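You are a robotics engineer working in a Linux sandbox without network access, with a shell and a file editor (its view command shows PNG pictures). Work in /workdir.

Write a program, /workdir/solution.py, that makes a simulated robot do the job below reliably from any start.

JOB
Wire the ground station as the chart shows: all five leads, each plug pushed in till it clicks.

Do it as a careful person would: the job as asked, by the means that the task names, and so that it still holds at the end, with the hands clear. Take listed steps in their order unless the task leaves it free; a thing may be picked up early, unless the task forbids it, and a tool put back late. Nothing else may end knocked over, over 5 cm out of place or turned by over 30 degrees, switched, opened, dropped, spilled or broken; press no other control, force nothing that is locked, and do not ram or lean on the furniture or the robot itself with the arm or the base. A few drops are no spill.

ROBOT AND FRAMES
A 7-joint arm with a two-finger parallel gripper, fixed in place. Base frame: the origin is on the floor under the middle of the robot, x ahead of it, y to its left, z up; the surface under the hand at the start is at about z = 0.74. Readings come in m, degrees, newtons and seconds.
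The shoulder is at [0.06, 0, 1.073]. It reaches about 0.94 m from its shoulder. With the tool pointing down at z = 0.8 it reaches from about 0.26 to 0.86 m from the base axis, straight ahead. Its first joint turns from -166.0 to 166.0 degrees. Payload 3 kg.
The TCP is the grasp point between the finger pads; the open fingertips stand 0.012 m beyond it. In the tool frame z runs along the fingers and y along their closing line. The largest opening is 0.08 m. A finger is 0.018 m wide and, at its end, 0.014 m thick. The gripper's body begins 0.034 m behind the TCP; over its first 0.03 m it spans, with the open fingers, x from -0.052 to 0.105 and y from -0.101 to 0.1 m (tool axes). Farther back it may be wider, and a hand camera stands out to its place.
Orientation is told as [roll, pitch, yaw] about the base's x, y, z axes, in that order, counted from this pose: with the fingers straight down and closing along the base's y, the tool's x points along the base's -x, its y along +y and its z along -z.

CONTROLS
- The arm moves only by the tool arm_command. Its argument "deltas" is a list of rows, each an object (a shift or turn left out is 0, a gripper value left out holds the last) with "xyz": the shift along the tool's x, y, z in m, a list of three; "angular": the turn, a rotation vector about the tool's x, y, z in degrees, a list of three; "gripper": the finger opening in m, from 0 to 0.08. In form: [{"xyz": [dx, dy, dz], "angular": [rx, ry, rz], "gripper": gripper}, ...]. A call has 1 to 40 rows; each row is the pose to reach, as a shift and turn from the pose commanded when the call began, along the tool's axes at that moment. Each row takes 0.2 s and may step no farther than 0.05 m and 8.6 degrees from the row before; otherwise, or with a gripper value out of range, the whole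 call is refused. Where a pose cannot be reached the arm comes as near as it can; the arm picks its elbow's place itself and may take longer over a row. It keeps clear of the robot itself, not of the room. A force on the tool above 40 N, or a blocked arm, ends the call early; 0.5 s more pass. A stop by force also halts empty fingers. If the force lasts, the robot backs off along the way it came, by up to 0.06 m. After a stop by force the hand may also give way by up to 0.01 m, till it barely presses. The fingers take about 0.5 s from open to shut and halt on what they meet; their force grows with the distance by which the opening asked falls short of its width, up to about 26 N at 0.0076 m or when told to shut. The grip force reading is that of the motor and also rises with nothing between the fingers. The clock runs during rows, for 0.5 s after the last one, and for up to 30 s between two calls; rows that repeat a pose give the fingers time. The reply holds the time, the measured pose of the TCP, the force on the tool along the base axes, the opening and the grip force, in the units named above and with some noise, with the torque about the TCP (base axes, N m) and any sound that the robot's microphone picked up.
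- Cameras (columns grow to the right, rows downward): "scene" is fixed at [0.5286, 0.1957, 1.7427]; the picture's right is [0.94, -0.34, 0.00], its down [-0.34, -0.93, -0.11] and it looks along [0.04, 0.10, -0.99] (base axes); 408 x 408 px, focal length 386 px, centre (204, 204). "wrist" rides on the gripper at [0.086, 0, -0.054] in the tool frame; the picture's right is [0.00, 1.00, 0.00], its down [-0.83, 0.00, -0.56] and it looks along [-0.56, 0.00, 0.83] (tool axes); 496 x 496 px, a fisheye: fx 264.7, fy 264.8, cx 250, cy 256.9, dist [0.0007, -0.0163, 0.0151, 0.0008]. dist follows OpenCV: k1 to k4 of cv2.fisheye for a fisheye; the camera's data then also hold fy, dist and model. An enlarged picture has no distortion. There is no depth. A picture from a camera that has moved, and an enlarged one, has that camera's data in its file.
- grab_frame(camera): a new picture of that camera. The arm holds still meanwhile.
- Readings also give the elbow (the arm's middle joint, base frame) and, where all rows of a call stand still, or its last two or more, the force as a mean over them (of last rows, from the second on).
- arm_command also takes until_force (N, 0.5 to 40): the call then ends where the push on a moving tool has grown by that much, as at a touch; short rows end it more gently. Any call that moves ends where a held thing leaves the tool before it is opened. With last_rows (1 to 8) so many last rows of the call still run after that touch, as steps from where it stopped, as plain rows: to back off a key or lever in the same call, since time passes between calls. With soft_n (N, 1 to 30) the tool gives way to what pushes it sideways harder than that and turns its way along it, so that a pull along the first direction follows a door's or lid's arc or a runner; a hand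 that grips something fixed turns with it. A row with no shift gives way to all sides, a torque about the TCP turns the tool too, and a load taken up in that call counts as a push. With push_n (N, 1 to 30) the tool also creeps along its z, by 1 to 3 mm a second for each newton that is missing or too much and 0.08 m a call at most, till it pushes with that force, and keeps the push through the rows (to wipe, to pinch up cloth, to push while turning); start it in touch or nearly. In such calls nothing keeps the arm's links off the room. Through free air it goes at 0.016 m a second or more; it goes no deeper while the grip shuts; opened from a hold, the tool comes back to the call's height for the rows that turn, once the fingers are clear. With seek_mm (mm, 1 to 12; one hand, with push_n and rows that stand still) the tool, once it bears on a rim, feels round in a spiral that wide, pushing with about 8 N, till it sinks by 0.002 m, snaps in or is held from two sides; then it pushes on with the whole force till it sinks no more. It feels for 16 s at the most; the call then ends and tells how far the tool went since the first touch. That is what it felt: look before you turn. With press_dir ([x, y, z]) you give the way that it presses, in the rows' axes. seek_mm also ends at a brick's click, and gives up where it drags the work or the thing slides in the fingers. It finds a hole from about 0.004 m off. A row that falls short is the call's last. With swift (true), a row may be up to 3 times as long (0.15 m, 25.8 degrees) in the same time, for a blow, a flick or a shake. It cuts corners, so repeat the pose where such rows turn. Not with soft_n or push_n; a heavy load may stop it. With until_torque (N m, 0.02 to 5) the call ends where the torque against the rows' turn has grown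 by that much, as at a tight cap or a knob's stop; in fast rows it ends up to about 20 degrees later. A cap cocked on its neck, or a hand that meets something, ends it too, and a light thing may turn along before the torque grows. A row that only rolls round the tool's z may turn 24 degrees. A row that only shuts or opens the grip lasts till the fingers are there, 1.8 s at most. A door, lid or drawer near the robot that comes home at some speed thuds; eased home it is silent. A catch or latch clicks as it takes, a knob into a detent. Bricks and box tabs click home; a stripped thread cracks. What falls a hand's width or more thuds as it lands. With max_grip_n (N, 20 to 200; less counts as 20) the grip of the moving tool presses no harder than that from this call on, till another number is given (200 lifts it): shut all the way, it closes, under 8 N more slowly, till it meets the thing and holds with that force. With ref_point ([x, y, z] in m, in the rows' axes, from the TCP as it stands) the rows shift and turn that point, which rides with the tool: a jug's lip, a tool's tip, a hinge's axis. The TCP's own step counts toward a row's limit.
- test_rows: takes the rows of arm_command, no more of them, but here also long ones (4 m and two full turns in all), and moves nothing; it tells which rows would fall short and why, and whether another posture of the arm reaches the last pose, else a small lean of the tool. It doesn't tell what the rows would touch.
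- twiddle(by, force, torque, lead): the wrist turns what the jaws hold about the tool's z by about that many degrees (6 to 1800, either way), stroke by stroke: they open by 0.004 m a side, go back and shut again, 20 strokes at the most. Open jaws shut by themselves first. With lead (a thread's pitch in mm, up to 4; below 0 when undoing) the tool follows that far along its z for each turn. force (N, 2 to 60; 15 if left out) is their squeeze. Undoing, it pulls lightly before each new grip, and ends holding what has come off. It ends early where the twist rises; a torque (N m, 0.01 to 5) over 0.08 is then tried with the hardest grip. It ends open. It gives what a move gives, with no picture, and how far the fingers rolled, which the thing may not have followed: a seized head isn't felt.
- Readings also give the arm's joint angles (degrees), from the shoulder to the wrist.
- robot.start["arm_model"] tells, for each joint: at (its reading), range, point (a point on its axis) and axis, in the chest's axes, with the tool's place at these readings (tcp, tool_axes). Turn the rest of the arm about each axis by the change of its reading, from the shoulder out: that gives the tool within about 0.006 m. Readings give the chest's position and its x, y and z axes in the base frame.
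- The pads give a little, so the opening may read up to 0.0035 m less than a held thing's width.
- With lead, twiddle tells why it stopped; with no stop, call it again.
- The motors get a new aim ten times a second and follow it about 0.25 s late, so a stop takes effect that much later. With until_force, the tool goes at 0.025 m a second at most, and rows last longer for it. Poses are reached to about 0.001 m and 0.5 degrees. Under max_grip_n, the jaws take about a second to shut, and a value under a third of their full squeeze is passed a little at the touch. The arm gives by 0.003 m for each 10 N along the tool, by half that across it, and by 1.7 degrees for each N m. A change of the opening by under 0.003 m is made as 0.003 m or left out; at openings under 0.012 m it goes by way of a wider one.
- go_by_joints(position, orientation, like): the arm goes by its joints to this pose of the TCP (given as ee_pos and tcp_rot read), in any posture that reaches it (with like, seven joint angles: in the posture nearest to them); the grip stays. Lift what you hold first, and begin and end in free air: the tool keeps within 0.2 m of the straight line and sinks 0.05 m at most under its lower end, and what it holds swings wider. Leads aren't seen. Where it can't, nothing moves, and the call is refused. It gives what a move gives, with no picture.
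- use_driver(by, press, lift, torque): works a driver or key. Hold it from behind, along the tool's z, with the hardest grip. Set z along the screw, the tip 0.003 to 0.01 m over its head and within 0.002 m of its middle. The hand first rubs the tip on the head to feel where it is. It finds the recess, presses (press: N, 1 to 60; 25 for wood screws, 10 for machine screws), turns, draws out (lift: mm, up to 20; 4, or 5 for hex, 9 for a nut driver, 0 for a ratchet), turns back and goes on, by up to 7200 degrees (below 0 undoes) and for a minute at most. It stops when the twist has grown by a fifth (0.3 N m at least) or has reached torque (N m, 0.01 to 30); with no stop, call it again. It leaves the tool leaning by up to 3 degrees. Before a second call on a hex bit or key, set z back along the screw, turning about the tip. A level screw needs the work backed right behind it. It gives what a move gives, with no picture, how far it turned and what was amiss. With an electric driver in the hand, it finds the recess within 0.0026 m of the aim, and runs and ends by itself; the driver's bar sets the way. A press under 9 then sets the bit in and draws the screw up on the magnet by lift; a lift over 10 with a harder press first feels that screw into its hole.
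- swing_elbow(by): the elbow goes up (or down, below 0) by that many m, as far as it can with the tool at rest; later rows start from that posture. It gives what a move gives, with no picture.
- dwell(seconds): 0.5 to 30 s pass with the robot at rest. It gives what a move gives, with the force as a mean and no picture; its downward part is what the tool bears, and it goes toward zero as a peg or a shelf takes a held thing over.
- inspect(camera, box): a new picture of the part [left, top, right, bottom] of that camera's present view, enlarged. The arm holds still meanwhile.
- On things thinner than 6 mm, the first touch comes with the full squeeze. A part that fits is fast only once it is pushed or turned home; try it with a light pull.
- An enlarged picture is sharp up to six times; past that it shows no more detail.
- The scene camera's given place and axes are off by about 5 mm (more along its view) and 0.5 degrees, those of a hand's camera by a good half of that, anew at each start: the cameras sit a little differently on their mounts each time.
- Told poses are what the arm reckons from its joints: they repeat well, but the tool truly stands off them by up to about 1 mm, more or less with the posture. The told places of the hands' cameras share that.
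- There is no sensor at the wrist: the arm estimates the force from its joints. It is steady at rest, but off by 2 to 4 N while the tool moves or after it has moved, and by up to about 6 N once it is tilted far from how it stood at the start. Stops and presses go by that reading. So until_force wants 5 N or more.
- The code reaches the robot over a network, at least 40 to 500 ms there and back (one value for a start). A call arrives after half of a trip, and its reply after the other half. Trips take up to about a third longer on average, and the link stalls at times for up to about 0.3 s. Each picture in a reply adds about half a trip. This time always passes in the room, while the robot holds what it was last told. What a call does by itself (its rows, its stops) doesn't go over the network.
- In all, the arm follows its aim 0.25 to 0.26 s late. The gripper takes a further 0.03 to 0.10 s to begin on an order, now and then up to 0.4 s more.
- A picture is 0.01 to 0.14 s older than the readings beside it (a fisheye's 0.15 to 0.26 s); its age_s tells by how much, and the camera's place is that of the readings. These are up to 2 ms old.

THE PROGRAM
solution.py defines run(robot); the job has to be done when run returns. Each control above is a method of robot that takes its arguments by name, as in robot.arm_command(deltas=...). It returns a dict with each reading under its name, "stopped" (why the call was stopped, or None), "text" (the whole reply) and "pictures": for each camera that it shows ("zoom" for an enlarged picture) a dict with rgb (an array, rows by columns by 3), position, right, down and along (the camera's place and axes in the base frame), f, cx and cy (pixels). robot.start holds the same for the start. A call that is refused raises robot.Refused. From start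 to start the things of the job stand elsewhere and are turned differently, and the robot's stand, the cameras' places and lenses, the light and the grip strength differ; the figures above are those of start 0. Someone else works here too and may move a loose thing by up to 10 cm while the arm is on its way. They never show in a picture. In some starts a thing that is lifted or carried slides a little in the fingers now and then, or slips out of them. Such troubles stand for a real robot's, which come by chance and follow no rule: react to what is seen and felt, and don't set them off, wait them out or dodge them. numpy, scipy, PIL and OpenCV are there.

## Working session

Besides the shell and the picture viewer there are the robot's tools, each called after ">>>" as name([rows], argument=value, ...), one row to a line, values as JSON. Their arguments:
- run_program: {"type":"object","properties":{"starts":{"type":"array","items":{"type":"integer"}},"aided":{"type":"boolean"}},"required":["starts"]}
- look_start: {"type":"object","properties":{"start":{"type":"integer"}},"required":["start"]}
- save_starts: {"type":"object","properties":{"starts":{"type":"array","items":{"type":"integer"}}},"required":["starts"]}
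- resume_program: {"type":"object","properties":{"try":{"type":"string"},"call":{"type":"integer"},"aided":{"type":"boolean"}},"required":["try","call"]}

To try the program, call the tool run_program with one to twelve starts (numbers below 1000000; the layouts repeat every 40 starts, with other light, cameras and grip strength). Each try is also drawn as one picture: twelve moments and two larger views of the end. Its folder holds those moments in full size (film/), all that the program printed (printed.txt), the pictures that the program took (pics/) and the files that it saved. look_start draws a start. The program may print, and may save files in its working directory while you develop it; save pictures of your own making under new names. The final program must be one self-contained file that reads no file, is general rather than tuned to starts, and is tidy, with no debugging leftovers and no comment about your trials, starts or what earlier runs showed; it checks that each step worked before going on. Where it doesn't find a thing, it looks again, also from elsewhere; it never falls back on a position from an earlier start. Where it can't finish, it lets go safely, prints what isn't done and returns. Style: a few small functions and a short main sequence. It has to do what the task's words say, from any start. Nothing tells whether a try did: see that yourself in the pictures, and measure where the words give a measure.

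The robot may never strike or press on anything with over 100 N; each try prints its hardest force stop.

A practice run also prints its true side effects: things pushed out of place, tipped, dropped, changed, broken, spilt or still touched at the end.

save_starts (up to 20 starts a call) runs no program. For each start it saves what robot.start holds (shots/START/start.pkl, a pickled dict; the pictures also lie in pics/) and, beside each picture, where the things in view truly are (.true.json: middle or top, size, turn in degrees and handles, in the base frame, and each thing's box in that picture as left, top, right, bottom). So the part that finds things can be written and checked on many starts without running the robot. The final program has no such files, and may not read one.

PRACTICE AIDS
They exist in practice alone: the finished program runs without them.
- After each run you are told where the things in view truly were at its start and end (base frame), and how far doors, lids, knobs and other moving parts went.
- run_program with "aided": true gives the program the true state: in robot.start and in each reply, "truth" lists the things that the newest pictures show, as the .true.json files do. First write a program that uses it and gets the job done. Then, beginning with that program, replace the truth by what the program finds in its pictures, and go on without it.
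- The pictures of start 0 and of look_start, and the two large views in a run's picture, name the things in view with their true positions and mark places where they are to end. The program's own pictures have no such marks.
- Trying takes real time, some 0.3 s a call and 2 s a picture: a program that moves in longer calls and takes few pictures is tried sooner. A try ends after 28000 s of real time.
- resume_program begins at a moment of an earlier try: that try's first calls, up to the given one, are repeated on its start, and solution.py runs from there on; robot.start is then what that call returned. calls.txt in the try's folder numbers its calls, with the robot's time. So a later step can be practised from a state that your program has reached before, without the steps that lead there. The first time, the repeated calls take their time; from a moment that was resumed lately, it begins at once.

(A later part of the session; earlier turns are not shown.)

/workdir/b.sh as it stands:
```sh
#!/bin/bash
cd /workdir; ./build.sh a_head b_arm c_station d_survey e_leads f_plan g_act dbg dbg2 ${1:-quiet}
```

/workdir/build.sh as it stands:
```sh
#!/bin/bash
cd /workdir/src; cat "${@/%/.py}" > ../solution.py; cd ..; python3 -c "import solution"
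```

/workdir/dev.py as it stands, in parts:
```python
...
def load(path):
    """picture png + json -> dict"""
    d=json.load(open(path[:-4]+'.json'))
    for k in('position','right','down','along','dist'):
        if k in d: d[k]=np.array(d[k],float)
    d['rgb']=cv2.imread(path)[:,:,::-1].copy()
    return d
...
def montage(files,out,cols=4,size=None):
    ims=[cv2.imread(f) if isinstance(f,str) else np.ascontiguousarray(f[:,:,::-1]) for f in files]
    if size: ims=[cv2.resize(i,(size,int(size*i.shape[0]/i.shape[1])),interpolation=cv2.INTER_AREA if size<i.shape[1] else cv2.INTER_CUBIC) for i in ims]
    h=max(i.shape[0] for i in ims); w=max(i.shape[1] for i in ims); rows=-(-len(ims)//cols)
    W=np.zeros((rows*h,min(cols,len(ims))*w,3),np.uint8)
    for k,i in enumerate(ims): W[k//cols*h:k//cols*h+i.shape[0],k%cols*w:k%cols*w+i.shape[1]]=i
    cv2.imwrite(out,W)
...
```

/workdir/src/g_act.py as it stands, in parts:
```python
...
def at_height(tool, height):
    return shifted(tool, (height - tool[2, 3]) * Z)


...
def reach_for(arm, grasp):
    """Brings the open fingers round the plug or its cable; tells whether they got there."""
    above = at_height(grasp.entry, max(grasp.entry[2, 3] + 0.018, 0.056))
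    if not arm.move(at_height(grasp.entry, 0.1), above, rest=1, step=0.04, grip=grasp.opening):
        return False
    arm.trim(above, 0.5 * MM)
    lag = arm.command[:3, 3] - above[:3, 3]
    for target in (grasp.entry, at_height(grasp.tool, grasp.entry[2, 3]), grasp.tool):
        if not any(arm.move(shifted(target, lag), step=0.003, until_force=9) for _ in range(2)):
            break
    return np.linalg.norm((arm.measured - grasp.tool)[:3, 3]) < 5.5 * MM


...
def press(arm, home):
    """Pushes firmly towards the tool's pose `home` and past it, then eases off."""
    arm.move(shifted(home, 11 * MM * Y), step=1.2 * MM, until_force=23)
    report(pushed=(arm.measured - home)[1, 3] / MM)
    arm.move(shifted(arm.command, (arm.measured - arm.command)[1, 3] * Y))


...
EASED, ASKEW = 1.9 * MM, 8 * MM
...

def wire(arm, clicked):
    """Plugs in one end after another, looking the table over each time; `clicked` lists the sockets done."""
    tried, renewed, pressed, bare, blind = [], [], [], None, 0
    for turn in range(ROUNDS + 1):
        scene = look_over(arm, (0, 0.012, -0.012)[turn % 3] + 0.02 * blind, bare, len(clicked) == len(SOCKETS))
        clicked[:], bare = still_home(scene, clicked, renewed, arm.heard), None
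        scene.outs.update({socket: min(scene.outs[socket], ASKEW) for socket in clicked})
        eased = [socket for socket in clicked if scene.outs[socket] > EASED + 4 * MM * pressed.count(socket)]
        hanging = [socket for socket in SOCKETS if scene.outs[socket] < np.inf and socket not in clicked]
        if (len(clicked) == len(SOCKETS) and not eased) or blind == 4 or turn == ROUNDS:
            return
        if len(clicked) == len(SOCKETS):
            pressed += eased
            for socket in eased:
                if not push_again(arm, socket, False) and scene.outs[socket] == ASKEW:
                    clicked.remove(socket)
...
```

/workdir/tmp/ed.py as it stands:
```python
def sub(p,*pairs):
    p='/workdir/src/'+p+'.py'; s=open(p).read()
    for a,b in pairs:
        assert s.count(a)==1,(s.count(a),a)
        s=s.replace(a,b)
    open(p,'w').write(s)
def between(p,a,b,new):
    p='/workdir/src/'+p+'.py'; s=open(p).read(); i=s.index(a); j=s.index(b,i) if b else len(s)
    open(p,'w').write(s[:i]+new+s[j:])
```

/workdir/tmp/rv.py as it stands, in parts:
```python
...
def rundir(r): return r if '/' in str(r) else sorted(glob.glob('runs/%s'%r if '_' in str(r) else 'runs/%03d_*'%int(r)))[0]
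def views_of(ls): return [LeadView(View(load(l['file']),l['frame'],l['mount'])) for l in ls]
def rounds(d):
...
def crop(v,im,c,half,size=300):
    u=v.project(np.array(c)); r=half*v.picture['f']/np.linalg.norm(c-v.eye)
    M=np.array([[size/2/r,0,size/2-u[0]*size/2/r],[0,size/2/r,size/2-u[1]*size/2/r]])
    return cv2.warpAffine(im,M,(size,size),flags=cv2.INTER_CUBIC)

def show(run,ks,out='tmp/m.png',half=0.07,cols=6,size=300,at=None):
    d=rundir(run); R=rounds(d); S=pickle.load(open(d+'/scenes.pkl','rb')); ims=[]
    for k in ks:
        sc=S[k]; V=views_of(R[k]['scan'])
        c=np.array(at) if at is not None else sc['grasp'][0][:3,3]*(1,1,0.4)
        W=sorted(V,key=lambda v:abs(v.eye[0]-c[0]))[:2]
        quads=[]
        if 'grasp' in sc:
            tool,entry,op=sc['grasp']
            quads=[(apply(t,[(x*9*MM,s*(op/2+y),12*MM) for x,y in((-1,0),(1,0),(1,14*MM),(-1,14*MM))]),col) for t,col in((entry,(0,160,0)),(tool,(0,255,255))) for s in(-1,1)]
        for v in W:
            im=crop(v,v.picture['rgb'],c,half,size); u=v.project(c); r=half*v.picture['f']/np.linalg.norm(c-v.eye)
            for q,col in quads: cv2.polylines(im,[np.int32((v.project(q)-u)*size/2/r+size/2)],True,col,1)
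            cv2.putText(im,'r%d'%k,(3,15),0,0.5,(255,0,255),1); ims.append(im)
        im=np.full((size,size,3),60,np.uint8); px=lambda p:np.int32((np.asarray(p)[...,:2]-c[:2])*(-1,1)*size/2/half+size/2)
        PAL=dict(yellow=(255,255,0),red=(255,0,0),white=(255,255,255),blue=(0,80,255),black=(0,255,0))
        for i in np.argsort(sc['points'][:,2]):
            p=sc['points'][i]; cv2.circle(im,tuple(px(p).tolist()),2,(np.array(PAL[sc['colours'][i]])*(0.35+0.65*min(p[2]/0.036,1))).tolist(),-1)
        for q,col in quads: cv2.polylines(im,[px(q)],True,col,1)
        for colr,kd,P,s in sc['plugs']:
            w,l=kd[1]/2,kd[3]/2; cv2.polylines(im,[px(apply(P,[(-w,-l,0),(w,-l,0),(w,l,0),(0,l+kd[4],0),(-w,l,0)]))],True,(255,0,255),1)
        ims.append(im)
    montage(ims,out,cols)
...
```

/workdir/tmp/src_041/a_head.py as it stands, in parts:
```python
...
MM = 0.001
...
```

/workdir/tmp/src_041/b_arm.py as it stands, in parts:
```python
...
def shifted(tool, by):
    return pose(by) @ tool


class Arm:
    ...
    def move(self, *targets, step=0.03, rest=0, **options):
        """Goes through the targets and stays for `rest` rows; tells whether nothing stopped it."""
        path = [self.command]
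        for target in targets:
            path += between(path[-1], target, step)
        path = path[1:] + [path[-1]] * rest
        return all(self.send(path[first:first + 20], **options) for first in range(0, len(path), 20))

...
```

```bash
cd /workdir/tmp && cat > e2.py <<'E'
from ed import *
sub('g_act',('''def wire(arm, clicked):''','''def needs_press(socket, out, presses):
    """Whether a latched plug has eased out. A black one shows too poorly to go without a press."""
    return out > EASED + 4 * MM * presses or (socket.colour == 'black' and not presses)


def wire(arm, clicked):'''),
('''if scene.outs[socket] > EASED + 4 * MM * pressed.count(socket)]''','''if needs_press(socket, scene.outs[socket], pressed.count(socket))]'''))
E
python3 e2.py; cd ..; ./b.sh; awk 'length>120' src/[a-g]_*.py
```

```text
(no output)
```

>>> run_program(starts=[161,162,163,164,165,166,167,168,169,170,171,172])

```text
start 161: the program ran to its end; ended at 688 s after 404 calls; force stops 0; side effects: none; picture: runs/043_start161/film.png
truly, at the start (base frame, m): yellow lead middle [0.204, 0.518, 0.742]; yellow lead plug middle [0.234, 0.613, 0.745], turned -31.0 degrees; yellow lead plug middle [0.275, 0.588, 0.745], turned -31.0 degrees; red lead middle [0.255, 0.478, 0.744]; red lead plug middle [0.3, 0.579, 0.746], turned 164.0 degrees; red lead plug middle [0.337, 0.558, 0.745], turned 127.0 degrees; white lead middle [0.332, 0.441, 0.742]; white lead plug middle [0.423, 0.489, 0.744], turned -74.0 degrees; white lead plug middle [0.433, 0.443, 0.744], turned -77.0 degrees; blue lead middle [0.484, 0.3, 0.742]; blue lead plug middle [0.508, 0.414, 0.745], turned -24.0 degrees; blue lead plug middle [0.552, 0.395, 0.745], turned -24.0 degrees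; black lead middle [0.518, 0.191, 0.742]; black lead plug middle [0.519, 0.289, 0.745], turned -15.0 degrees; black lead plug middle [0.566, 0.277, 0.745], turned -15.0 degrees
truly, at the end (base frame, m): yellow lead middle [0.277, 0.587, 0.759]; yellow lead plug middle [0.309, 0.688, 0.776], turned -45.0 degrees; yellow lead plug middle [0.379, 0.617, 0.776], turned -45.0 degrees; red lead middle [0.337, 0.509, 0.762]; red lead plug middle [0.479, 0.512, 0.775], turned 135.0 degrees; red lead plug middle [0.339, 0.652, 0.776], turned 135.0 degrees; white lead middle [0.398, 0.466, 0.761]; white lead plug middle [0.411, 0.583, 0.776], turned -45.0 degrees; white lead plug middle [0.513, 0.48, 0.776], turned -45.0 degrees; blue lead middle [0.442, 0.405, 0.758]; blue lead plug middle [0.442, 0.549, 0.775], turned -45.0 degrees; blue lead plug middle [0.587, 0.404, 0.777], turned -48.0 degrees; black lead middle [0.521, 0.342, 0.759]; black lead plug middle [0.545, 0.447, 0.776], turned -45.0 degrees; black lead plug middle [0.625, 0.367, 0.776], turned -44.0 degrees; wiring chart middle [0.655, 0.684, 0.888], turned -38.0 degrees
10 of 10 plugs have clicked home.
rounds 12 cal 34 0.12 outs [0.5, 1.0, 1.5, 0.3, 0.8, 1.0, 0.2, 1.5, 1.7, 1.0] real 1163

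start 162: the program ran to its end; ended at 748 s after 511 calls; force stops 0; side effects: none; picture: runs/043_start162/film.png
truly, at the start (base frame, m): yellow lead middle [0.406, 0.464, 0.742]; yellow lead plug middle [0.455, 0.551, 0.745], turned -43.0 degrees; yellow lead plug middle [0.49, 0.518, 0.745], turned -43.0 degrees; red lead middle [0.434, 0.365, 0.742]; red lead plug middle [0.487, 0.47, 0.745], turned -39.0 degrees; red lead plug middle [0.525, 0.44, 0.745], turned -39.0 degrees; white lead middle [0.541, 0.288, 0.742]; white lead plug middle [0.593, 0.375, 0.744], turned -44.0 degrees; white lead plug middle [0.627, 0.341, 0.744], turned -44.0 degrees; blue lead middle [0.615, 0.241, 0.745]; blue lead plug middle [0.676, 0.341, 0.745], turned -43.0 degrees; blue lead plug middle [0.711, 0.308, 0.745], turned -43.0 degrees; black lead middle [0.59, 0.174, 0.744]; black lead plug middle [0.636, 0.26, 0.745], turned -41.0 degrees; black lead plug middle [0.672, 0.228, 0.745], turned -42.0 degrees
truly, at the end (base frame, m): yellow lead middle [0.453, 0.48, 0.763]; yellow lead plug middle [0.485, 0.582, 0.776], turned -45.0 degrees; yellow lead plug middle [0.556, 0.511, 0.776], turned -45.0 degrees; red lead middle [0.513, 0.403, 0.758]; red lead plug middle [0.516, 0.547, 0.776], turned -45.0 degrees; red lead plug middle [0.656, 0.406, 0.776], turned -45.0 degrees; white lead middle [0.576, 0.359, 0.757]; white lead plug middle [0.587, 0.477, 0.775], turned -45.0 degrees; white lead plug middle [0.69, 0.374, 0.776], turned -45.0 degrees; blue lead middle [0.62, 0.299, 0.76]; blue lead plug middle [0.619, 0.443, 0.776], turned -45.0 degrees; blue lead plug middle [0.764, 0.298, 0.776], turned -47.0 degrees; black lead middle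 [0.697, 0.236, 0.763]; black lead plug middle [0.721, 0.341, 0.776], turned -45.0 degrees; black lead plug middle [0.801, 0.261, 0.776], turned -45.0 degrees; wiring chart middle [0.82, 0.602, 0.888], turned -51.0 degrees
r11 n377 PRESS 4 out 5.4 <pop@409> pus 2.7 OK
r13 n437 4 blu (174,-29,7) h-2 s0.95 c12.2 CABLE p4 a-50 m12 e(29,5,8) | dz 0.4 F1 gap -4.0 MISS | --
r14 n457 4 blu (120,-74,9) h53 s1.00 c8.1 a-7 m-20 z17 e(-3,-15,12) | dz 0.3 F1 gap -0.6 | own 0.87 oth 0.01 sag 0.00 pus -9.7 sag 0.00 pus -3.1 OK
10 of 10 plugs have clicked home.
rounds 15 cal 35 0.12 outs [0.5, 0.8, 1.0, 1.2, 0.8, 1.0, 0.4, 1.2, 1.4, 1.8] real 1284

start 163: the program ran to its end; ended at 678 s after 482 calls; force stops 0; side effects: none; picture: runs/043_start163/film.png
truly, at the start (base frame, m): yellow lead middle [0.209, 0.56, 0.742]; yellow lead plug middle [0.275, 0.634, 0.745], turned -56.0 degrees; yellow lead plug middle [0.302, 0.594, 0.745], turned -56.0 degrees; red lead middle [0.24, 0.465, 0.742]; red lead plug middle [0.319, 0.552, 0.745], turned -54.0 degrees; red lead plug middle [0.347, 0.513, 0.745], turned -54.0 degrees; white lead middle [0.345, 0.393, 0.742]; white lead plug middle [0.375, 0.488, 0.744], turned -27.0 degrees; white lead plug middle [0.417, 0.466, 0.744], turned -27.0 degrees; blue lead middle [0.405, 0.325, 0.754]; blue lead plug middle [0.475, 0.412, 0.745], turned -61.0 degrees; blue lead plug middle [0.498, 0.37, 0.745], turned -61.0 degrees; black lead middle [0.311, 0.293, 0.743]; black lead plug middle [0.379, 0.363, 0.745], turned -57.0 degrees; black lead plug middle [0.405, 0.322, 0.746], turned -60.0 degrees
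truly, at the end (base frame, m): yellow lead middle [0.277, 0.587, 0.759]; yellow lead plug middle [0.309, 0.688, 0.776], turned -45.0 degrees; yellow lead plug middle [0.379, 0.617, 0.776], turned -45.0 degrees; red lead middle [0.331, 0.515, 0.757]; red lead plug middle [0.339, 0.653, 0.776], turned -45.0 degrees; red lead plug middle [0.478, 0.512, 0.775], turned -47.0 degrees; white lead middle [0.394, 0.47, 0.759]; white lead plug middle [0.411, 0.583, 0.776], turned -45.0 degrees; white lead plug middle [0.512, 0.48, 0.775], turned -45.0 degrees; blue lead middle [0.449, 0.405, 0.764]; blue lead plug middle [0.442, 0.549, 0.776], turned -45.0 degrees; blue lead plug middle [0.588, 0.404, 0.776], turned -45.0 degrees; black lead middle [0.52, 0.341, 0.767]; black lead plug middle [0.545, 0.447, 0.776], turned -45.0 degrees; black lead plug middle [0.625, 0.367, 0.775], turned -45.0 degrees; lithium cell middle [0.849, 0.12, 0.779], turned 135.0 degrees
r1 n70 2 yel (76,-66,5) h-30 s1.27 c0.6 a-3 m10 | dz 0.2 F1 gap -1.2 | own 0.81 oth 0.00 sag 0.00 dep -9.9 pus -5.3 sag 0.00 dep -10.4 pus 4.5 OK
r5 n211 6 whi (235,-79,5) h-26 s1.03 c2.9 a-3 e(-26,13,12) | dz 8.3 F4 gap 6.2 MISS | --
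r9 n333 9 bla (283,-131,4) h22 s1.07 c6.9 CABLE p-4 a-60 m4 | dz 0.2 F1 gap -1.2 | park (309,-199) --
10 of 10 plugs have clicked home.
rounds 14 cal 35 0.14 outs [0.5, 1.0, 1.5, 0.5, 0.7, 1.4, 0.3, 1.8, 0.8, 2.3] real 1251

start 164: the program ran to its end; ended at 601 s after 432 calls; force stops 0; side effects: none; picture: runs/043_start164/film.png
truly, at the start (base frame, m): yellow lead middle [0.253, 0.537, 0.742]; yellow lead plug middle [0.312, 0.618, 0.745], turned -48.0 degrees; yellow lead plug middle [0.339, 0.585, 0.745], turned -48.0 degrees; red lead middle [0.273, 0.504, 0.744]; red lead plug middle [0.385, 0.543, 0.745], turned -76.0 degrees; red lead plug middle [0.388, 0.507, 0.745], turned -78.0 degrees; white lead middle [0.335, 0.376, 0.742]; white lead plug middle [0.399, 0.455, 0.744], turned -52.0 degrees; white lead plug middle [0.428, 0.416, 0.744], turned -52.0 degrees; blue lead middle [0.443, 0.315, 0.742]; blue lead plug middle [0.526, 0.398, 0.745], turned -57.0 degrees; blue lead plug middle [0.552, 0.358, 0.745], turned -57.0 degrees; black lead middle [0.457, 0.204, 0.742]; black lead plug middle [0.533, 0.265, 0.745], turned -65.0 degrees; black lead plug middle [0.553, 0.222, 0.745], turned -65.0 degrees
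truly, at the end (base frame, m): yellow lead middle [0.309, 0.556, 0.758]; yellow lead plug middle [0.344, 0.652, 0.776], turned -45.0 degrees; yellow lead plug middle [0.414, 0.582, 0.776], turned -46.0 degrees; red lead middle [0.369, 0.476, 0.76]; red lead plug middle [0.374, 0.617, 0.776], turned -45.0 degrees; red lead plug middle [0.515, 0.477, 0.776], turned -45.0 degrees; white lead middle [0.432, 0.432, 0.759]; white lead plug middle [0.446, 0.548, 0.776], turned -45.0 degrees; white lead plug middle [0.548, 0.445, 0.776], turned -45.0 degrees; blue lead middle [0.478, 0.37, 0.758]; blue lead plug middle [0.477, 0.514, 0.776], turned -45.0 degrees; blue lead plug middle [0.623, 0.368, 0.776], turned -46.0 degrees; black lead middle [0.556, 0.307, 0.759]; black lead plug middle [0.58, 0.412, 0.776], turned -45.0 degrees; black lead plug middle [0.66, 0.332, 0.776], turned -45.0 degrees; wiring chart middle [0.71, 0.697, 0.888], turned -55.0 degrees
r9 n331 7 bla (361,-84,3) h45 s1.02 c1.3 a0 m-10 | dz 0.1 F0 gap -1.2 | own 0.58 oth 0.36 park (350,-69) --
10 of 10 plugs have clicked home.
rounds 13 cal 35 0.18 outs [1.2, 1.2, 1.2, 0.5, 0.8, 1.2, 0.3, 0.8, 0.8, 1.5] real 1096

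start 165: the program ran to its end; ended at 682 s after 468 calls; force stops 0; side effects: none; picture: runs/043_start165/film.png
truly, at the start (base frame, m): yellow lead middle [0.319, 0.477, 0.742]; yellow lead plug middle [0.393, 0.544, 0.745], turned -62.0 degrees; yellow lead plug middle [0.416, 0.502, 0.745], turned -62.0 degrees; red lead middle [0.377, 0.453, 0.744]; red lead plug middle [0.486, 0.503, 0.745], turned -82.0 degrees; red lead plug middle [0.493, 0.455, 0.745], turned -82.0 degrees; white lead middle [0.505, 0.344, 0.742]; white lead plug middle [0.558, 0.431, 0.744], turned -45.0 degrees; white lead plug middle [0.592, 0.396, 0.744], turned -45.0 degrees; blue lead middle [0.512, 0.201, 0.742]; blue lead plug middle [0.558, 0.308, 0.745], turned -35.0 degrees; blue lead plug middle [0.598, 0.281, 0.745], turned -35.0 degrees; black lead middle [0.702, 0.168, 0.742]; black lead plug middle [0.729, 0.262, 0.745], turned -30.0 degrees; black lead plug middle [0.771, 0.238, 0.745], turned -30.0 degrees
truly, at the end (base frame, m): yellow lead middle [0.418, 0.516, 0.759]; yellow lead plug middle [0.45, 0.617, 0.776], turned -45.0 degrees; yellow lead plug middle [0.521, 0.546, 0.776], turned -45.0 degrees; red lead middle [0.48, 0.436, 0.759]; red lead plug middle [0.48, 0.582, 0.776], turned -45.0 degrees; red lead plug middle [0.621, 0.441, 0.776], turned -46.0 degrees; white lead middle [0.538, 0.396, 0.76]; white lead plug middle [0.552, 0.512, 0.776], turned -45.0 degrees; white lead plug middle [0.654, 0.41, 0.776], turned -45.0 degrees; blue lead middle [0.583, 0.335, 0.759]; blue lead plug middle [0.583, 0.479, 0.776], turned -45.0 degrees; blue lead plug middle [0.729, 0.333, 0.776], turned -45.0 degrees; black lead middle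 [0.662, 0.272, 0.757]; black lead plug middle [0.686, 0.376, 0.775], turned -45.0 degrees; black lead plug middle [0.766, 0.296, 0.775], turned -45.0 degrees; lithium cell middle [0.99, 0.049, 0.779], turned 135.0 degrees
r5 n201 7 bla (438,-20,5) h-13 s0.94 c6.2 CABLE p8 a-38 m-8 l3 | dz 0.7 F0 gap -1.2 | park (410,-59) --
r8 n290 2 yel (87,-91,6) h-48 s1.10 c0.3 p4 a-3 | dz 0.7 F1 gap -1.5 | own 0.53 oth 0.31 park (99,-79) --
10 of 10 plugs have clicked home.
rounds 14 cal 35 0.17 outs [1.0, 1.2, 1.5, 0.9, 0.8, 1.5, 0.8, 1.8, 1.0, 4.2] real 1302

start 166: the program ran to its end; ended at 635 s after 412 calls; force stops 0; side effects: none; picture: runs/043_start166/film.png
truly, at the start (base frame, m): yellow lead middle [0.163, 0.563, 0.742]; yellow lead plug middle [0.237, 0.63, 0.745], turned -61.0 degrees; yellow lead plug middle [0.26, 0.588, 0.745], turned -61.0 degrees; red lead middle [0.262, 0.504, 0.742]; red lead plug middle [0.332, 0.598, 0.745], turned -49.0 degrees; red lead plug middle [0.364, 0.562, 0.745], turned -49.0 degrees; white lead middle [0.359, 0.397, 0.742]; white lead plug middle [0.405, 0.488, 0.744], turned -40.0 degrees; white lead plug middle [0.442, 0.456, 0.744], turned -40.0 degrees; blue lead middle [0.395, 0.313, 0.742]; blue lead plug middle [0.483, 0.391, 0.745], turned -60.0 degrees; blue lead plug middle [0.506, 0.349, 0.745], turned -60.0 degrees; black lead middle [0.398, 0.207, 0.742]; black lead plug middle [0.451, 0.289, 0.745], turned -47.0 degrees; black lead plug middle [0.484, 0.254, 0.745], turned -47.0 degrees
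truly, at the end (base frame, m): yellow lead middle [0.277, 0.587, 0.759]; yellow lead plug middle [0.309, 0.688, 0.776], turned -45.0 degrees; yellow lead plug middle [0.379, 0.617, 0.776], turned -45.0 degrees; red lead middle [0.336, 0.509, 0.759]; red lead plug middle [0.339, 0.652, 0.776], turned -44.0 degrees; red lead plug middle [0.48, 0.512, 0.776], turned -45.0 degrees; white lead middle [0.399, 0.465, 0.759]; white lead plug middle [0.411, 0.583, 0.776], turned -44.0 degrees; white lead plug middle [0.512, 0.48, 0.776], turned -45.0 degrees; blue lead middle [0.442, 0.406, 0.758]; blue lead plug middle [0.442, 0.549, 0.776], turned -45.0 degrees; blue lead plug middle [0.588, 0.404, 0.776], turned -45.0 degrees; black lead middle [0.52, 0.342, 0.762]; black lead plug middle [0.545, 0.447, 0.776], turned -45.0 degrees; black lead plug middle [0.624, 0.367, 0.775], turned -45.0 degrees; wiring chart middle [0.638, 0.729, 0.888], turned -59.0 degrees
r3 n130 5 red (130,-58,5) h-13 s1.20 c2.0 a-3 e(-3,-13,4) | dz 0.1 F0 gap -1.3 | own 0.89 oth 0.00 sag 0.06 dep -7.9 sag 0.00 dep -5.8 pus 0.61 OK
10 of 10 plugs have clicked home.
rounds 12 cal 34 0.10 outs [0.5, 1.8, 1.2, 0.8, 0.3, 1.5, 0.5, 0.5, 0.9, 0.5] real 1180

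start 167: the program ran to its end; ended at 625 s after 428 calls; force stops 0; side effects: none; picture: runs/043_start167/film.png
truly, at the start (base frame, m): yellow lead middle [0.293, 0.593, 0.742]; yellow lead plug middle [0.349, 0.676, 0.745], turned -48.0 degrees; yellow lead plug middle [0.382, 0.64, 0.745], turned -48.0 degrees; red lead middle [0.332, 0.521, 0.742]; red lead plug middle [0.416, 0.603, 0.745], turned -57.0 degrees; red lead plug middle [0.442, 0.563, 0.745], turned -57.0 degrees; white lead middle [0.466, 0.481, 0.742]; white lead plug middle [0.505, 0.576, 0.744], turned -36.0 degrees; white lead plug middle [0.544, 0.547, 0.744], turned -36.0 degrees; blue lead middle [0.485, 0.393, 0.742]; blue lead plug middle [0.586, 0.452, 0.745], turned -72.0 degrees; blue lead plug middle [0.601, 0.406, 0.745], turned -72.0 degrees; black lead middle [0.533, 0.278, 0.742]; black lead plug middle [0.607, 0.341, 0.745], turned -64.0 degrees; black lead plug middle [0.629, 0.298, 0.745], turned -64.0 degrees
truly, at the end (base frame, m): yellow lead middle [0.383, 0.622, 0.759]; yellow lead plug middle [0.415, 0.723, 0.776], turned -45.0 degrees; yellow lead plug middle [0.485, 0.652, 0.776], turned -45.0 degrees; red lead middle [0.441, 0.545, 0.76]; red lead plug middle [0.443, 0.687, 0.777], turned -46.0 degrees; red lead plug middle [0.586, 0.547, 0.776], turned -45.0 degrees; white lead middle [0.502, 0.503, 0.759]; white lead plug middle [0.517, 0.618, 0.776], turned -45.0 degrees; white lead plug middle [0.619, 0.516, 0.776], turned -45.0 degrees; blue lead middle [0.549, 0.44, 0.758]; blue lead plug middle [0.548, 0.585, 0.776], turned -45.0 degrees; blue lead plug middle [0.693, 0.439, 0.776], turned -46.0 degrees; black lead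 middle [0.627, 0.378, 0.759]; black lead plug middle [0.651, 0.482, 0.776], turned -45.0 degrees; black lead plug middle [0.731, 0.403, 0.776], turned -45.0 degrees; wiring chart middle [0.734, 0.703, 0.888], turned -40.0 degrees
r9 n334 7 bla (362,-85,4) h45 s1.00 c1.3 a0 m-10 | dz 0.6 F4 gap -1.2 | own 0.57 oth 0.37 park (350,-69) --
10 of 10 plugs have clicked home.
rounds 13 cal 34 0.14 outs [0.1, 1.8, 0.2, 0.5, 0.6, 0.6, 0.1, 0.5, 0.9, 1.0] real 1202

start 168: the program ran to its end; ended at 1065 s after 554 calls; force stops 1, the hardest at 40 N; side effects: none; picture: runs/043_start168/film.png
truly, at the start (base frame, m): yellow lead middle [0.324, 0.579, 0.742]; yellow lead plug middle [0.36, 0.671, 0.745], turned -34.0 degrees; yellow lead plug middle [0.4, 0.645, 0.745], turned -37.0 degrees; red lead middle [0.366, 0.517, 0.742]; red lead plug middle [0.455, 0.596, 0.745], turned -62.0 degrees; red lead plug middle [0.477, 0.554, 0.745], turned -61.0 degrees; white lead middle [0.461, 0.428, 0.742]; white lead plug middle [0.516, 0.513, 0.744], turned -46.0 degrees; white lead plug middle [0.549, 0.478, 0.744], turned -46.0 degrees; blue lead middle [0.601, 0.319, 0.742]; blue lead plug middle [0.632, 0.432, 0.745], turned -27.0 degrees; blue lead plug middle [0.675, 0.41, 0.745], turned -28.0 degrees; black lead middle [0.634, 0.233, 0.742]; black lead plug middle [0.644, 0.329, 0.745], turned -20.0 degrees; black lead plug middle [0.688, 0.315, 0.745], turned -19.0 degrees
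truly, at the end (base frame, m): yellow lead middle [0.383, 0.622, 0.76]; yellow lead plug middle [0.415, 0.723, 0.776], turned -45.0 degrees; yellow lead plug middle [0.485, 0.652, 0.776], turned -45.0 degrees; red lead middle [0.437, 0.553, 0.758]; red lead plug middle [0.445, 0.688, 0.776], turned -45.0 degrees; red lead plug middle [0.585, 0.548, 0.776], turned -47.0 degrees; white lead middle [0.504, 0.5, 0.761]; white lead plug middle [0.517, 0.619, 0.776], turned -45.0 degrees; white lead plug middle [0.619, 0.515, 0.775], turned -45.0 degrees; blue lead middle [0.549, 0.44, 0.756]; blue lead plug middle [0.548, 0.584, 0.775], turned -44.0 degrees; blue lead plug middle [0.693, 0.439, 0.776], turned -46.0 degrees; black lead middle [0.626, 0.378, 0.763]; black lead plug middle [0.651, 0.482, 0.776], turned -45.0 degrees; black lead plug middle [0.731, 0.402, 0.776], turned -45.0 degrees; wiring chart middle [0.796, 0.721, 0.888], turned -48.0 degrees
r3 n132 2 yel (63,-49,5) h-18 s1.26 c0.8 a-3 l6 | dz 0.0 F0 gap -1.2 | own 0.76 oth 0.00 sag 0.00 dep -9.6 pus -5.5 sag 0.00 dep -14.6 sag 0.00 dep -10.2 pus -4.9 sag 0.00 dep -10.3 pus -5.8 sag 0.00 dep -10.2 pus -5.7 sag 0.00 dep -14.5 sag 0.00 dep -14.2 park (50,-59) --
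r8 n351 3 whi (214,-77,6) h25 s0.84 c9.0 CABLE p4 a-47 m-8 e(-14,-26,8) | dz 3.9 F3 gap -4.0 MISS | --
   !! call 413 stopped in row 15: the force on the tool passed its limit at 40 N (the readings are from after the stop); the commanded pose is now the measured one [0.8, 1.2, 0.1]
r10 n408 7 bla (401,-33,4) h8 s0.80 c6.9 CABLE p5 a-59 | dz 0.5 F0 gap -1.9 | park (420,-109) --
r12 n466 3 whi (207,-70,5) h36 s0.92 c9.4 CABLE a-38 e(29,-4,8) | dz 0.3 F1 gap -1.9 | park (240,-59) --
10 of 10 plugs have clicked home.
rounds 16 cal 35 0.10 outs [0.8, 0.8, 1.0, 0.5, 0.5, 1.2, 0.5, 0.8, 0.8, 0.6] real 1636

start 169: the program ran to its end; ended at 711 s after 434 calls; force stops 1, the hardest at 40 N; side effects: none; picture: runs/043_start169/film.png
truly, at the start (base frame, m): yellow lead middle [0.226, 0.471, 0.742]; yellow lead plug middle [0.292, 0.546, 0.745], turned -55.0 degrees; yellow lead plug middle [0.32, 0.507, 0.745], turned -55.0 degrees; red lead middle [0.277, 0.384, 0.742]; red lead plug middle [0.349, 0.477, 0.745], turned -49.0 degrees; red lead plug middle [0.38, 0.441, 0.745], turned -50.0 degrees; white lead middle [0.349, 0.347, 0.742]; white lead plug middle [0.421, 0.419, 0.744], turned -59.0 degrees; white lead plug middle [0.446, 0.377, 0.744], turned -59.0 degrees; blue lead middle [0.517, 0.188, 0.744]; blue lead plug middle [0.511, 0.307, 0.745], turned -6.0 degrees; blue lead plug middle [0.556, 0.296, 0.745], turned -12.0 degrees; black lead middle [0.499, 0.189, 0.745]; black lead plug middle [0.575, 0.246, 0.746], turned -66.0 degrees; black lead plug middle [0.601, 0.197, 0.746], turned -77.0 degrees
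truly, at the end (base frame, m): yellow lead middle [0.313, 0.481, 0.759]; yellow lead plug middle [0.344, 0.582, 0.776], turned -45.0 degrees; yellow lead plug middle [0.415, 0.511, 0.776], turned -45.0 degrees; red lead middle [0.37, 0.403, 0.76]; red lead plug middle [0.372, 0.545, 0.777], turned -46.0 degrees; red lead plug middle [0.515, 0.406, 0.776], turned -45.0 degrees; white lead middle [0.432, 0.361, 0.759]; white lead plug middle [0.446, 0.477, 0.776], turned -45.0 degrees; white lead plug middle [0.548, 0.374, 0.776], turned -45.0 degrees; blue lead middle [0.474, 0.306, 0.759]; blue lead plug middle [0.477, 0.443, 0.776], turned -45.0 degrees; blue lead plug middle [0.622, 0.298, 0.775], turned -48.0 degrees; black lead middle [0.565, 0.273, 0.796]; black lead plug middle [0.66, 0.261, 0.776], turned 135.0 degrees; black lead plug middle [0.58, 0.341, 0.775], turned 134.0 degrees; lithium cell middle [0.884, 0.014, 0.779], turned 135.0 degrees
   !! call 43 stopped in row 15: the force on the tool passed its limit at 40 N (the readings are from after the stop); the commanded pose is now the measured one [1.1, -0.9, 0.9]
   !! short 328 [ 0.0006 -0.0084 -0.0033]
r8 n300 9 bla (410,-107,5) h-39 s0.99 c0.2 a-3 | dz 0.6 F4 gap -1.1 | own 0.88 oth 0.00 sag 0.00 dep -8.7 sag 0.00 dep -7.5 pus 2.6 OK
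   !! short 362 [-0.0005 -0.0099 -0.0042]
10 of 10 plugs have clicked home.
rounds 12 cal 35 0.21 outs [1.0, 2.3, 0.9, 1.4, 0.9, 0.4, 0.6, 0.5, 1.7, inf] real 1307

start 170: the program ran to its end; ended at 816 s after 463 calls; force stops 0; side effects: none; picture: runs/043_start170/film.png
truly, at the start (base frame, m): yellow lead middle [0.306, 0.451, 0.742]; yellow lead plug middle [0.361, 0.534, 0.745], turned -47.0 degrees; yellow lead plug middle [0.393, 0.499, 0.745], turned -47.0 degrees; red lead middle [0.383, 0.407, 0.742]; red lead plug middle [0.474, 0.482, 0.745], turned -62.0 degrees; red lead plug middle [0.496, 0.439, 0.745], turned -62.0 degrees; white lead middle [0.443, 0.317, 0.742]; white lead plug middle [0.521, 0.384, 0.744], turned -63.0 degrees; white lead plug middle [0.542, 0.341, 0.744], turned -63.0 degrees; blue lead middle [0.548, 0.223, 0.744]; blue lead plug middle [0.605, 0.321, 0.745], turned -39.0 degrees; blue lead plug middle [0.642, 0.291, 0.745], turned -39.0 degrees; black lead middle [0.508, 0.181, 0.742]; black lead plug middle [0.556, 0.266, 0.745], turned -43.0 degrees; black lead plug middle [0.591, 0.234, 0.745], turned -43.0 degrees
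truly, at the end (base frame, m): yellow lead middle [0.383, 0.481, 0.759]; yellow lead plug middle [0.415, 0.582, 0.776], turned -45.0 degrees; yellow lead plug middle [0.485, 0.511, 0.776], turned -45.0 degrees; red lead middle [0.442, 0.402, 0.762]; red lead plug middle [0.444, 0.546, 0.776], turned -46.0 degrees; red lead plug middle [0.585, 0.406, 0.776], turned -45.0 degrees; white lead middle [0.502, 0.361, 0.758]; white lead plug middle [0.517, 0.477, 0.776], turned -45.0 degrees; white lead plug middle [0.619, 0.374, 0.775], turned -45.0 degrees; blue lead middle [0.548, 0.301, 0.758]; blue lead plug middle [0.548, 0.443, 0.776], turned -45.0 degrees; blue lead plug middle [0.694, 0.298, 0.776], turned -45.0 degrees; black lead middle [0.627, 0.237, 0.759]; black lead plug middle [0.651, 0.341, 0.776], turned -45.0 degrees; black lead plug middle [0.731, 0.261, 0.776], turned -45.0 degrees; wiring chart middle [0.771, 0.642, 0.888], turned -57.0 degrees
   !! short 116 [-0.0005 -0.0104 -0.0074]
r1 n71 1 red (115,-39,5) h18 s1.23 c1.2 p4 a-2 m-10 l6 | dz 0.3 F1 gap -1.3 | own 0.90 oth 0.00 sag 0.25 dep -9.9 sag 0.01 dep -9.8 sag 0.61 dep -7.2 pus -4.4 sag 3.4 dep -6.4 pus 0.63 park (119,-59) --
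   !! short 154 [ 0.0004 -0.0094 -0.005 ]
10 of 10 plugs have clicked home.
rounds 13 cal 35 0.11 outs [0.5, 1.0, 0.8, 0.5, 0.9, 0.8, 0.5, 0.0, 0.5, 0.6] real 1436

start 171: the program ran to its end; ended at 611 s after 383 calls; force stops 0; side effects: none; picture: runs/043_start171/film.png
truly, at the start (base frame, m): yellow lead middle [0.244, 0.485, 0.742]; yellow lead plug middle [0.32, 0.55, 0.745], turned -63.0 degrees; yellow lead plug middle [0.342, 0.507, 0.745], turned -63.0 degrees; red lead middle [0.357, 0.35, 0.742]; red lead plug middle [0.398, 0.461, 0.745], turned -33.0 degrees; red lead plug middle [0.439, 0.435, 0.745], turned -33.0 degrees; white lead middle [0.453, 0.34, 0.742]; white lead plug middle [0.497, 0.427, 0.744], turned -31.0 degrees; white lead plug middle [0.537, 0.401, 0.744], turned -31.0 degrees; blue lead middle [0.424, 0.254, 0.742]; blue lead plug middle [0.511, 0.332, 0.745], turned -60.0 degrees; blue lead plug middle [0.535, 0.291, 0.745], turned -60.0 degrees; black lead middle [0.527, 0.135, 0.742]; black lead plug middle [0.553, 0.23, 0.745], turned -29.0 degrees; black lead plug middle [0.595, 0.206, 0.745], turned -29.0 degrees
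truly, at the end (base frame, m): yellow lead middle [0.348, 0.516, 0.759]; yellow lead plug middle [0.379, 0.617, 0.776], turned -45.0 degrees; yellow lead plug middle [0.45, 0.546, 0.776], turned -45.0 degrees; red lead middle [0.406, 0.44, 0.758]; red lead plug middle [0.41, 0.582, 0.776], turned -45.0 degrees; red lead plug middle [0.55, 0.441, 0.776], turned -45.0 degrees; white lead middle [0.463, 0.401, 0.762]; white lead plug middle [0.481, 0.512, 0.776], turned -45.0 degrees; white lead plug middle [0.583, 0.409, 0.776], turned -45.0 degrees; blue lead middle [0.513, 0.335, 0.758]; blue lead plug middle [0.513, 0.479, 0.776], turned -45.0 degrees; blue lead plug middle [0.658, 0.333, 0.776], turned -45.0 degrees; black lead middle [0.591, 0.271, 0.762]; black lead plug middle [0.615, 0.376, 0.776], turned -45.0 degrees; black lead plug middle [0.695, 0.296, 0.775], turned -45.0 degrees; wiring chart middle [0.744, 0.613, 0.888], turned -42.0 degrees
10 of 10 plugs have clicked home.
rounds 12 cal 35 0.18 outs [1.5, 1.5, 1.5, 1.4, 1.4, 1.2, 0.9, 0.9, 0.9, 1.8] real 1091

start 172: the program ran to its end; ended at 762 s after 424 calls; force stops 0; side effects: none; picture: runs/043_start172/film.png
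truly, at the start (base frame, m): yellow lead middle [0.15, 0.542, 0.742]; yellow lead plug middle [0.22, 0.613, 0.745], turned -59.0 degrees; yellow lead plug middle [0.245, 0.572, 0.745], turned -59.0 degrees; red lead middle [0.202, 0.487, 0.742]; red lead plug middle [0.297, 0.557, 0.745], turned -65.0 degrees; red lead plug middle [0.317, 0.513, 0.745], turned -65.0 degrees; white lead middle [0.337, 0.393, 0.742]; white lead plug middle [0.394, 0.478, 0.744], turned -47.0 degrees; white lead plug middle [0.426, 0.443, 0.744], turned -47.0 degrees; blue lead middle [0.375, 0.296, 0.742]; blue lead plug middle [0.456, 0.381, 0.745], turned -55.0 degrees; blue lead plug middle [0.483, 0.342, 0.745], turned -55.0 degrees; black lead middle [0.413, 0.184, 0.742]; black lead plug middle [0.463, 0.267, 0.745], turned -45.0 degrees; black lead plug middle [0.497, 0.233, 0.745], turned -45.0 degrees
truly, at the end (base frame, m): yellow lead middle [0.242, 0.551, 0.759]; yellow lead plug middle [0.273, 0.652, 0.776], turned -45.0 degrees; yellow lead plug middle [0.344, 0.582, 0.776], turned -45.0 degrees; red lead middle [0.299, 0.475, 0.76]; red lead plug middle [0.302, 0.617, 0.776], turned -47.0 degrees; red lead plug middle [0.444, 0.477, 0.776], turned -45.0 degrees; white lead middle [0.362, 0.431, 0.759]; white lead plug middle [0.375, 0.548, 0.776], turned -45.0 degrees; white lead plug middle [0.477, 0.445, 0.775], turned -45.0 degrees; blue lead middle [0.407, 0.37, 0.758]; blue lead plug middle [0.407, 0.514, 0.776], turned -45.0 degrees; blue lead plug middle [0.552, 0.368, 0.776], turned -45.0 degrees; black lead middle [0.486, 0.307, 0.759]; black lead plug middle [0.509, 0.412, 0.776], turned -45.0 degrees; black lead plug middle [0.589, 0.332, 0.776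], turned -45.0 degrees; wiring chart middle [0.629, 0.675, 0.888], turned -42.0 degrees
r9 n336 7 bla (358,-96,4) h50 s1.02 c0.8 a0 | dz 0.4 F2 gap -1.2 | own 0.61 oth 0.33 park (339,-80) --
10 of 10 plugs have clicked home.
rounds 13 cal 34 0.13 outs [0.2, 1.4, 0.2, 0.5, 0.7, 0.4, 0.3, 0.2, 0.0, 1.8] real 1219
```

```bash
cd /workdir && cut -c1-150 runs/043_start162/lines.txt | tail -8; cut -c1-150 runs/043_start169/lines.txt; cat > tmp/t_k6.py <<'E'
from rv import *
ims=[]
for run,ks,x in (('043_start162',(9,10,11,12,13),0.192),('043_start169',(5,7,9,10,11),0.046)):
    S=pickle.load(open(rundir(run)+'/scenes.pkl','rb'))
    print(run); [print(i,np.round(np.array(s['outs'])*1e3,1)) for i,s in enumerate(S)]
    R=rounds(run)
    for k in ks:
        V=views_of(R[k]['scan']); c=np.array([x,-0.04,0.03]); v=sorted(V,key=lambda v:abs(v.eye[0]-c[0]))[0]
        im=crop(v,v.picture['rgb'],c,0.07,360); cv2.putText(im,'%s %d'%(run,k),(3,15),0,0.5,(255,0,255),1); ims.append(im)
montage(ims,'tmp/m.png',5)
E
./py tmp/t_k6.py
```

```text
r7 n264 1 red (83,-87,6) h41 s1.09 c3.2 p4 a1 e(-22,-19,13) | dz 0.0 F2 gap -0.9 | own 0.91 oth 0.00 sag 0.00 dep -6.1 pus 3.9 OK
r8 n296 9 bla (370,-142,4) h-37 s1.14 c0.2 a-3 | dz 0.5 F2 gap -1.2 | own 0.95 oth 0.00 sag 0.00 dep -7.3 pus -0.29 OK
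r9 n328 7 bla (291,-110,7) h56 s1.11 c2.5 p-9 a-4 e(13,-8,15) fla 12.5 gap -0.40 f 13.7 | dz -0.2 F4 gap -0.9 | bac 21.5 own 0.89 oth 0.03 sag 0.00 de
r11 n377 PRESS 7 out 1.8 pus 0.94 OK
r11 n377 PRESS 9 out 1.8 pus 0.41 OK
r11 n377 PRESS 4 out 5.4 <pop@409> pus 2.7 OK
r13 n437 4 blu (174,-29,7) h-2 s0.95 c12.2 CABLE p4 a-50 m12 e(29,5,8) | dz 0.4 F1 gap -4.0 MISS | --
r14 n457 4 blu (120,-74,9) h53 s1.00 c8.1 a-7 m-20 z17 e(-3,-15,12) | dz 0.3 F1 gap -0.6 | own 0.87 oth 0.01 sag 0.00 pus -9.7 sag 0.00 pus -3.1 OK
r0 n38 3 whi (170,-70,5) h-15 s1.19 c0.2 p4 a-2 | dz 0.5 F2 gap -0.8 | own 0.74 oth 0.00 sag 0.00 pus -0.37 OK
r1 n72 6 whi (222,-74,5) h-37 s1.18 c0.6 a-3 m10 | dz 1.0 F0 gap -0.7 | own 0.83 oth 0.00 sag 0.00 pus -0.41 OK
r2 n106 8 blu (352,-63,6) h33 s0.99 c0.6 a-3 m-10 | dz 0.7 F0 gap -0.6 | own 0.95 oth 0.00 sag 0.00 pus -0.69 OK
r3 n136 4 blu (305,-86,6) h29 s1.03 c1.5 p4 a-3 | dz 0.5 F2 gap -0.9 | bac 19.1 own 0.93 oth 0.01 sag 0.00 pus -1.2 OK
r4 n170 1 red (77,-81,5) h-5 s1.28 c0.2 a-3 | dz 0.8 F1 gap -1.1 | own 0.82 oth 0.00 sag 0.00 dep -6.1 pus 0.14 OK
r5 n204 5 red (134,-74,5) h-21 s1.12 c2.0 a-3 e(-5,-13,4) | dz 0.6 F2 gap -1.1 | bac 11.2 own 0.86 oth 0.00 sag 0.00 dep -6.7 pus 0.67 OK
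r6 n236 0 yel (-12,-76,5) h-9 s1.29 c0.2 a-3 | dz 0.8 F2 gap -1.2 | own 0.71 oth 0.00 sag 0.00 dep -10.3 pus -0.91 OK
r7 n268 2 yel (59,-44,5) h-14 s1.13 c4.8 a-7 m10 l6 e(29,-2,12) | dz 3.2 F6 gap -1.5 | own 0.53 oth 0.01 sag 0.00 dep -8.9 pus 1.7 OK
r8 n300 9 bla (410,-107,5) h-39 s0.99 c0.2 a-3 | dz 0.6 F4 gap -1.1 | own 0.88 oth 0.00 sag 0.00 dep -8.7 sag 0.00 dep -7.5 pus 2.6 OK
r9 n343 7 bla (424,-75,6) h-58 s1.14 c7.8 p-4 a-3 m32 e(28,9,14) | dz 0.5 F4 gap -1.1 | own 0.86 oth 0.01 sag 0.00 dep -6.7 pus 1.09 OK
r11 n389 PRESS 9 out 0.5 pus 0.88 OK
r11 n389 PRESS 7 out 2.0 pus 0.70 OK
043_start162
0 [inf inf inf inf inf inf inf inf inf inf]
1 [1.2 inf inf inf inf inf inf inf inf inf]
2 [0.2 inf 1.8 inf inf inf inf inf inf inf]
3 [0.5 inf 1.  inf 1.  inf inf inf inf inf]
4 [0.4 inf 1.  inf 0.5 inf inf inf 1.1 inf]
5 [0.8 inf 1.5 inf 0.5 inf 0.9 inf 1.7 inf]
6 [1.2 inf 1.2 0.5 5.4 inf 0.5 inf 1.4 inf]
7 [0.8 inf 1.5 0.6 5.4 0.8 0.1 inf 1.6 inf]
8 [0.8 1.5 1.5 0.6 5.4 1.  0.2 inf 2.  inf]
9 [0.5 0.8 0.5 0.7 5.4 0.4 0.5 inf 1.  1.5]
10 [0.8 1.  0.8 0.5 5.4 0.7 0.5 1.5 1.4 2. ]
11 [0.5 1.  0.5 0.5 5.4 0.5 0.4 1.8 1.4 1.8]
12 [1.2 1.  1.5 0.5 inf 1.2 0.5 1.  1.8 1.5]
13 [1.8 2.  2.3 0.9 inf 1.  0.1 0.8 1.5 1.2]
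14 [0.5 1.2 1.  0.9 inf 1.  0.6 0.8 1.4 0.8]
15 [0.8 1.  1.8 1.  0.7 1.1 0.5 1.  1.5 2.8]
16 [0.5 0.8 1.  1.2 0.8 1.  0.4 1.2 1.4 1.8]
043_start169
0 [inf inf inf inf inf inf inf inf inf inf]
1 [inf inf inf 0.9 inf inf inf inf inf inf]
2 [inf inf inf 0.8 inf inf inf inf inf inf]
3 [inf inf inf 0.5 inf inf 0.5 inf 0.9 inf]
4 [inf inf inf 1.  0.4 inf 0.5 inf 0.9 inf]
5 [inf 1.  inf 0.9 0.9 inf inf inf 0.9 inf]
6 [inf 0.8 inf 0.8 0.5 0.5 0.5 inf 0.5 inf]
7 [1.2 0.5 inf 0.9 0.5 0.5 0.5 inf 0.9 inf]
8 [0.8 1.8 0.9 1.4 0.5 0.9 0.5 inf 0.9 inf]
9 [0.5 1.5 0.5 0.9 0.5 0.5 0.4 inf 0.5 0.5]
10 [0.3 1.5 0.5 1.  0.5 0.5 0.5 3.  1.3 1. ]
11 [1.  1.2 0.5 0.9 0.5 0.2 0.5 2.  1.4 0.5]
12 [1.  1.  1.2 1.  0.5 0.5 inf 1.5 1.6 0.9]
13 [1.  2.3 0.9 1.4 0.9 0.4 0.6 0.5 1.7 inf]
```

View /workdir/tmp/m.png

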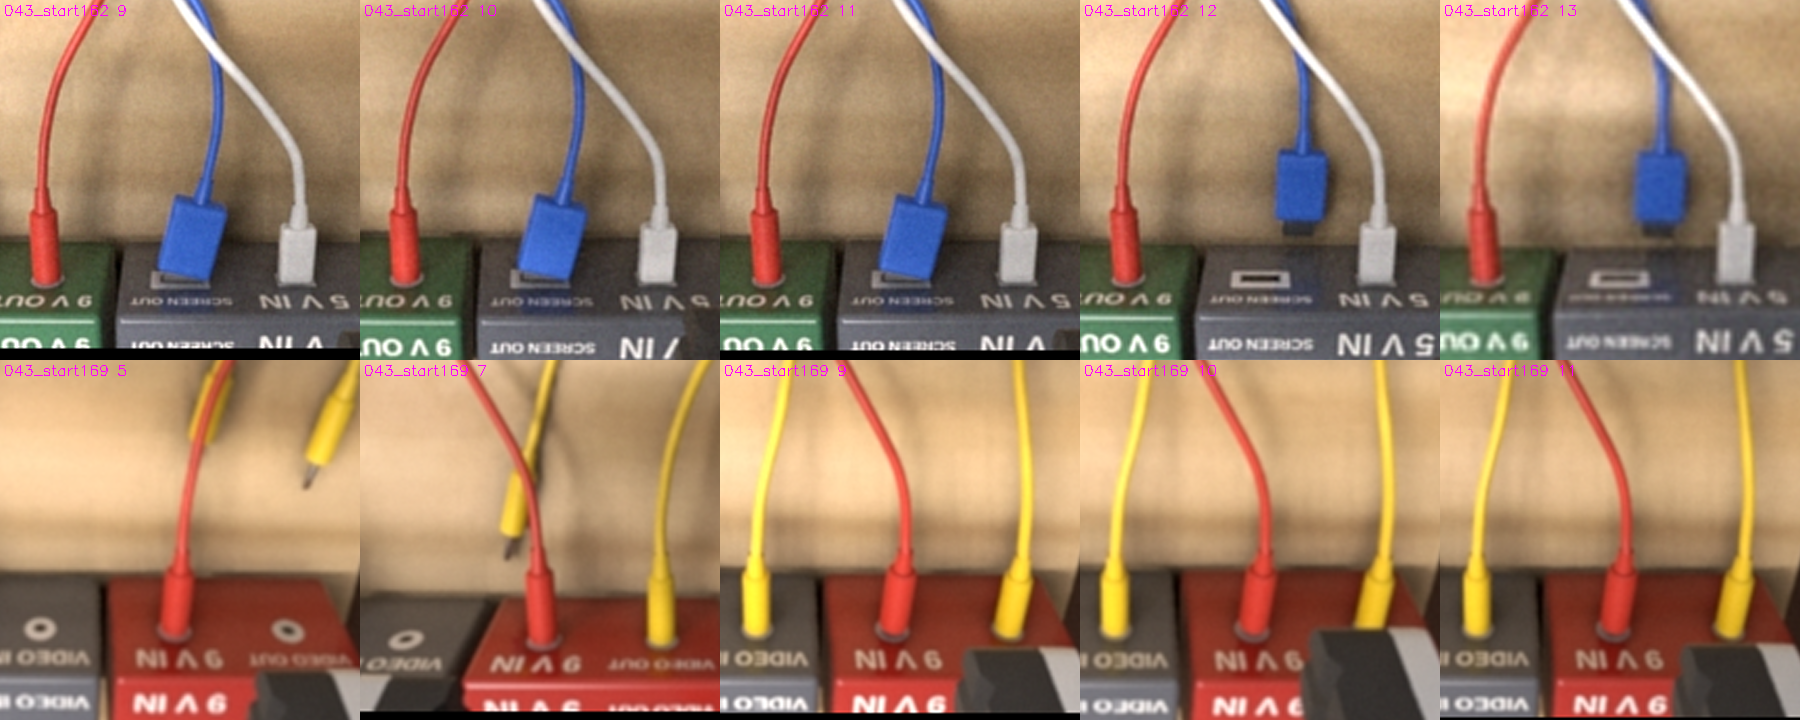

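```bash
cd /workdir/tmp && cat > e3.py <<'E'
from ed import *
sub('g_act',('''    """Whether a latched plug has eased out. A black one shows too poorly to go without a press."""
    return out > EASED + 4 * MM * presses or (socket.colour == 'black' and not presses)''',
'''    """Whether a latched plug has eased out. The red and black ones show too poorly to go without a press."""
    return out > EASED + 4 * MM * presses or (socket.colour in ('red', 'black') and not presses)'''),
('''    for target in (grasp.entry, at_height(grasp.tool, grasp.entry[2, 3]), grasp.tool):
        if not any(arm.move(shifted(target, lag), step=0.003, until_force=9) for _ in range(2)):
''','''    level = max(grasp.entry[2, 3], grasp.tool[2, 3] + 2.5 * MM)
    for target, step in ((at_height(grasp.entry, level), 3), (at_height(grasp.tool, level), 3), (grasp.tool, 1.3)):
        if not any(arm.move(shifted(target, lag), step=step * MM, until_force=9) for _ in range(2)):
'''))
E
python3 e3.py; cd ..; ./b.sh; awk 'length>120' src/[a-g]_*.py
```

```text
(no output)
```

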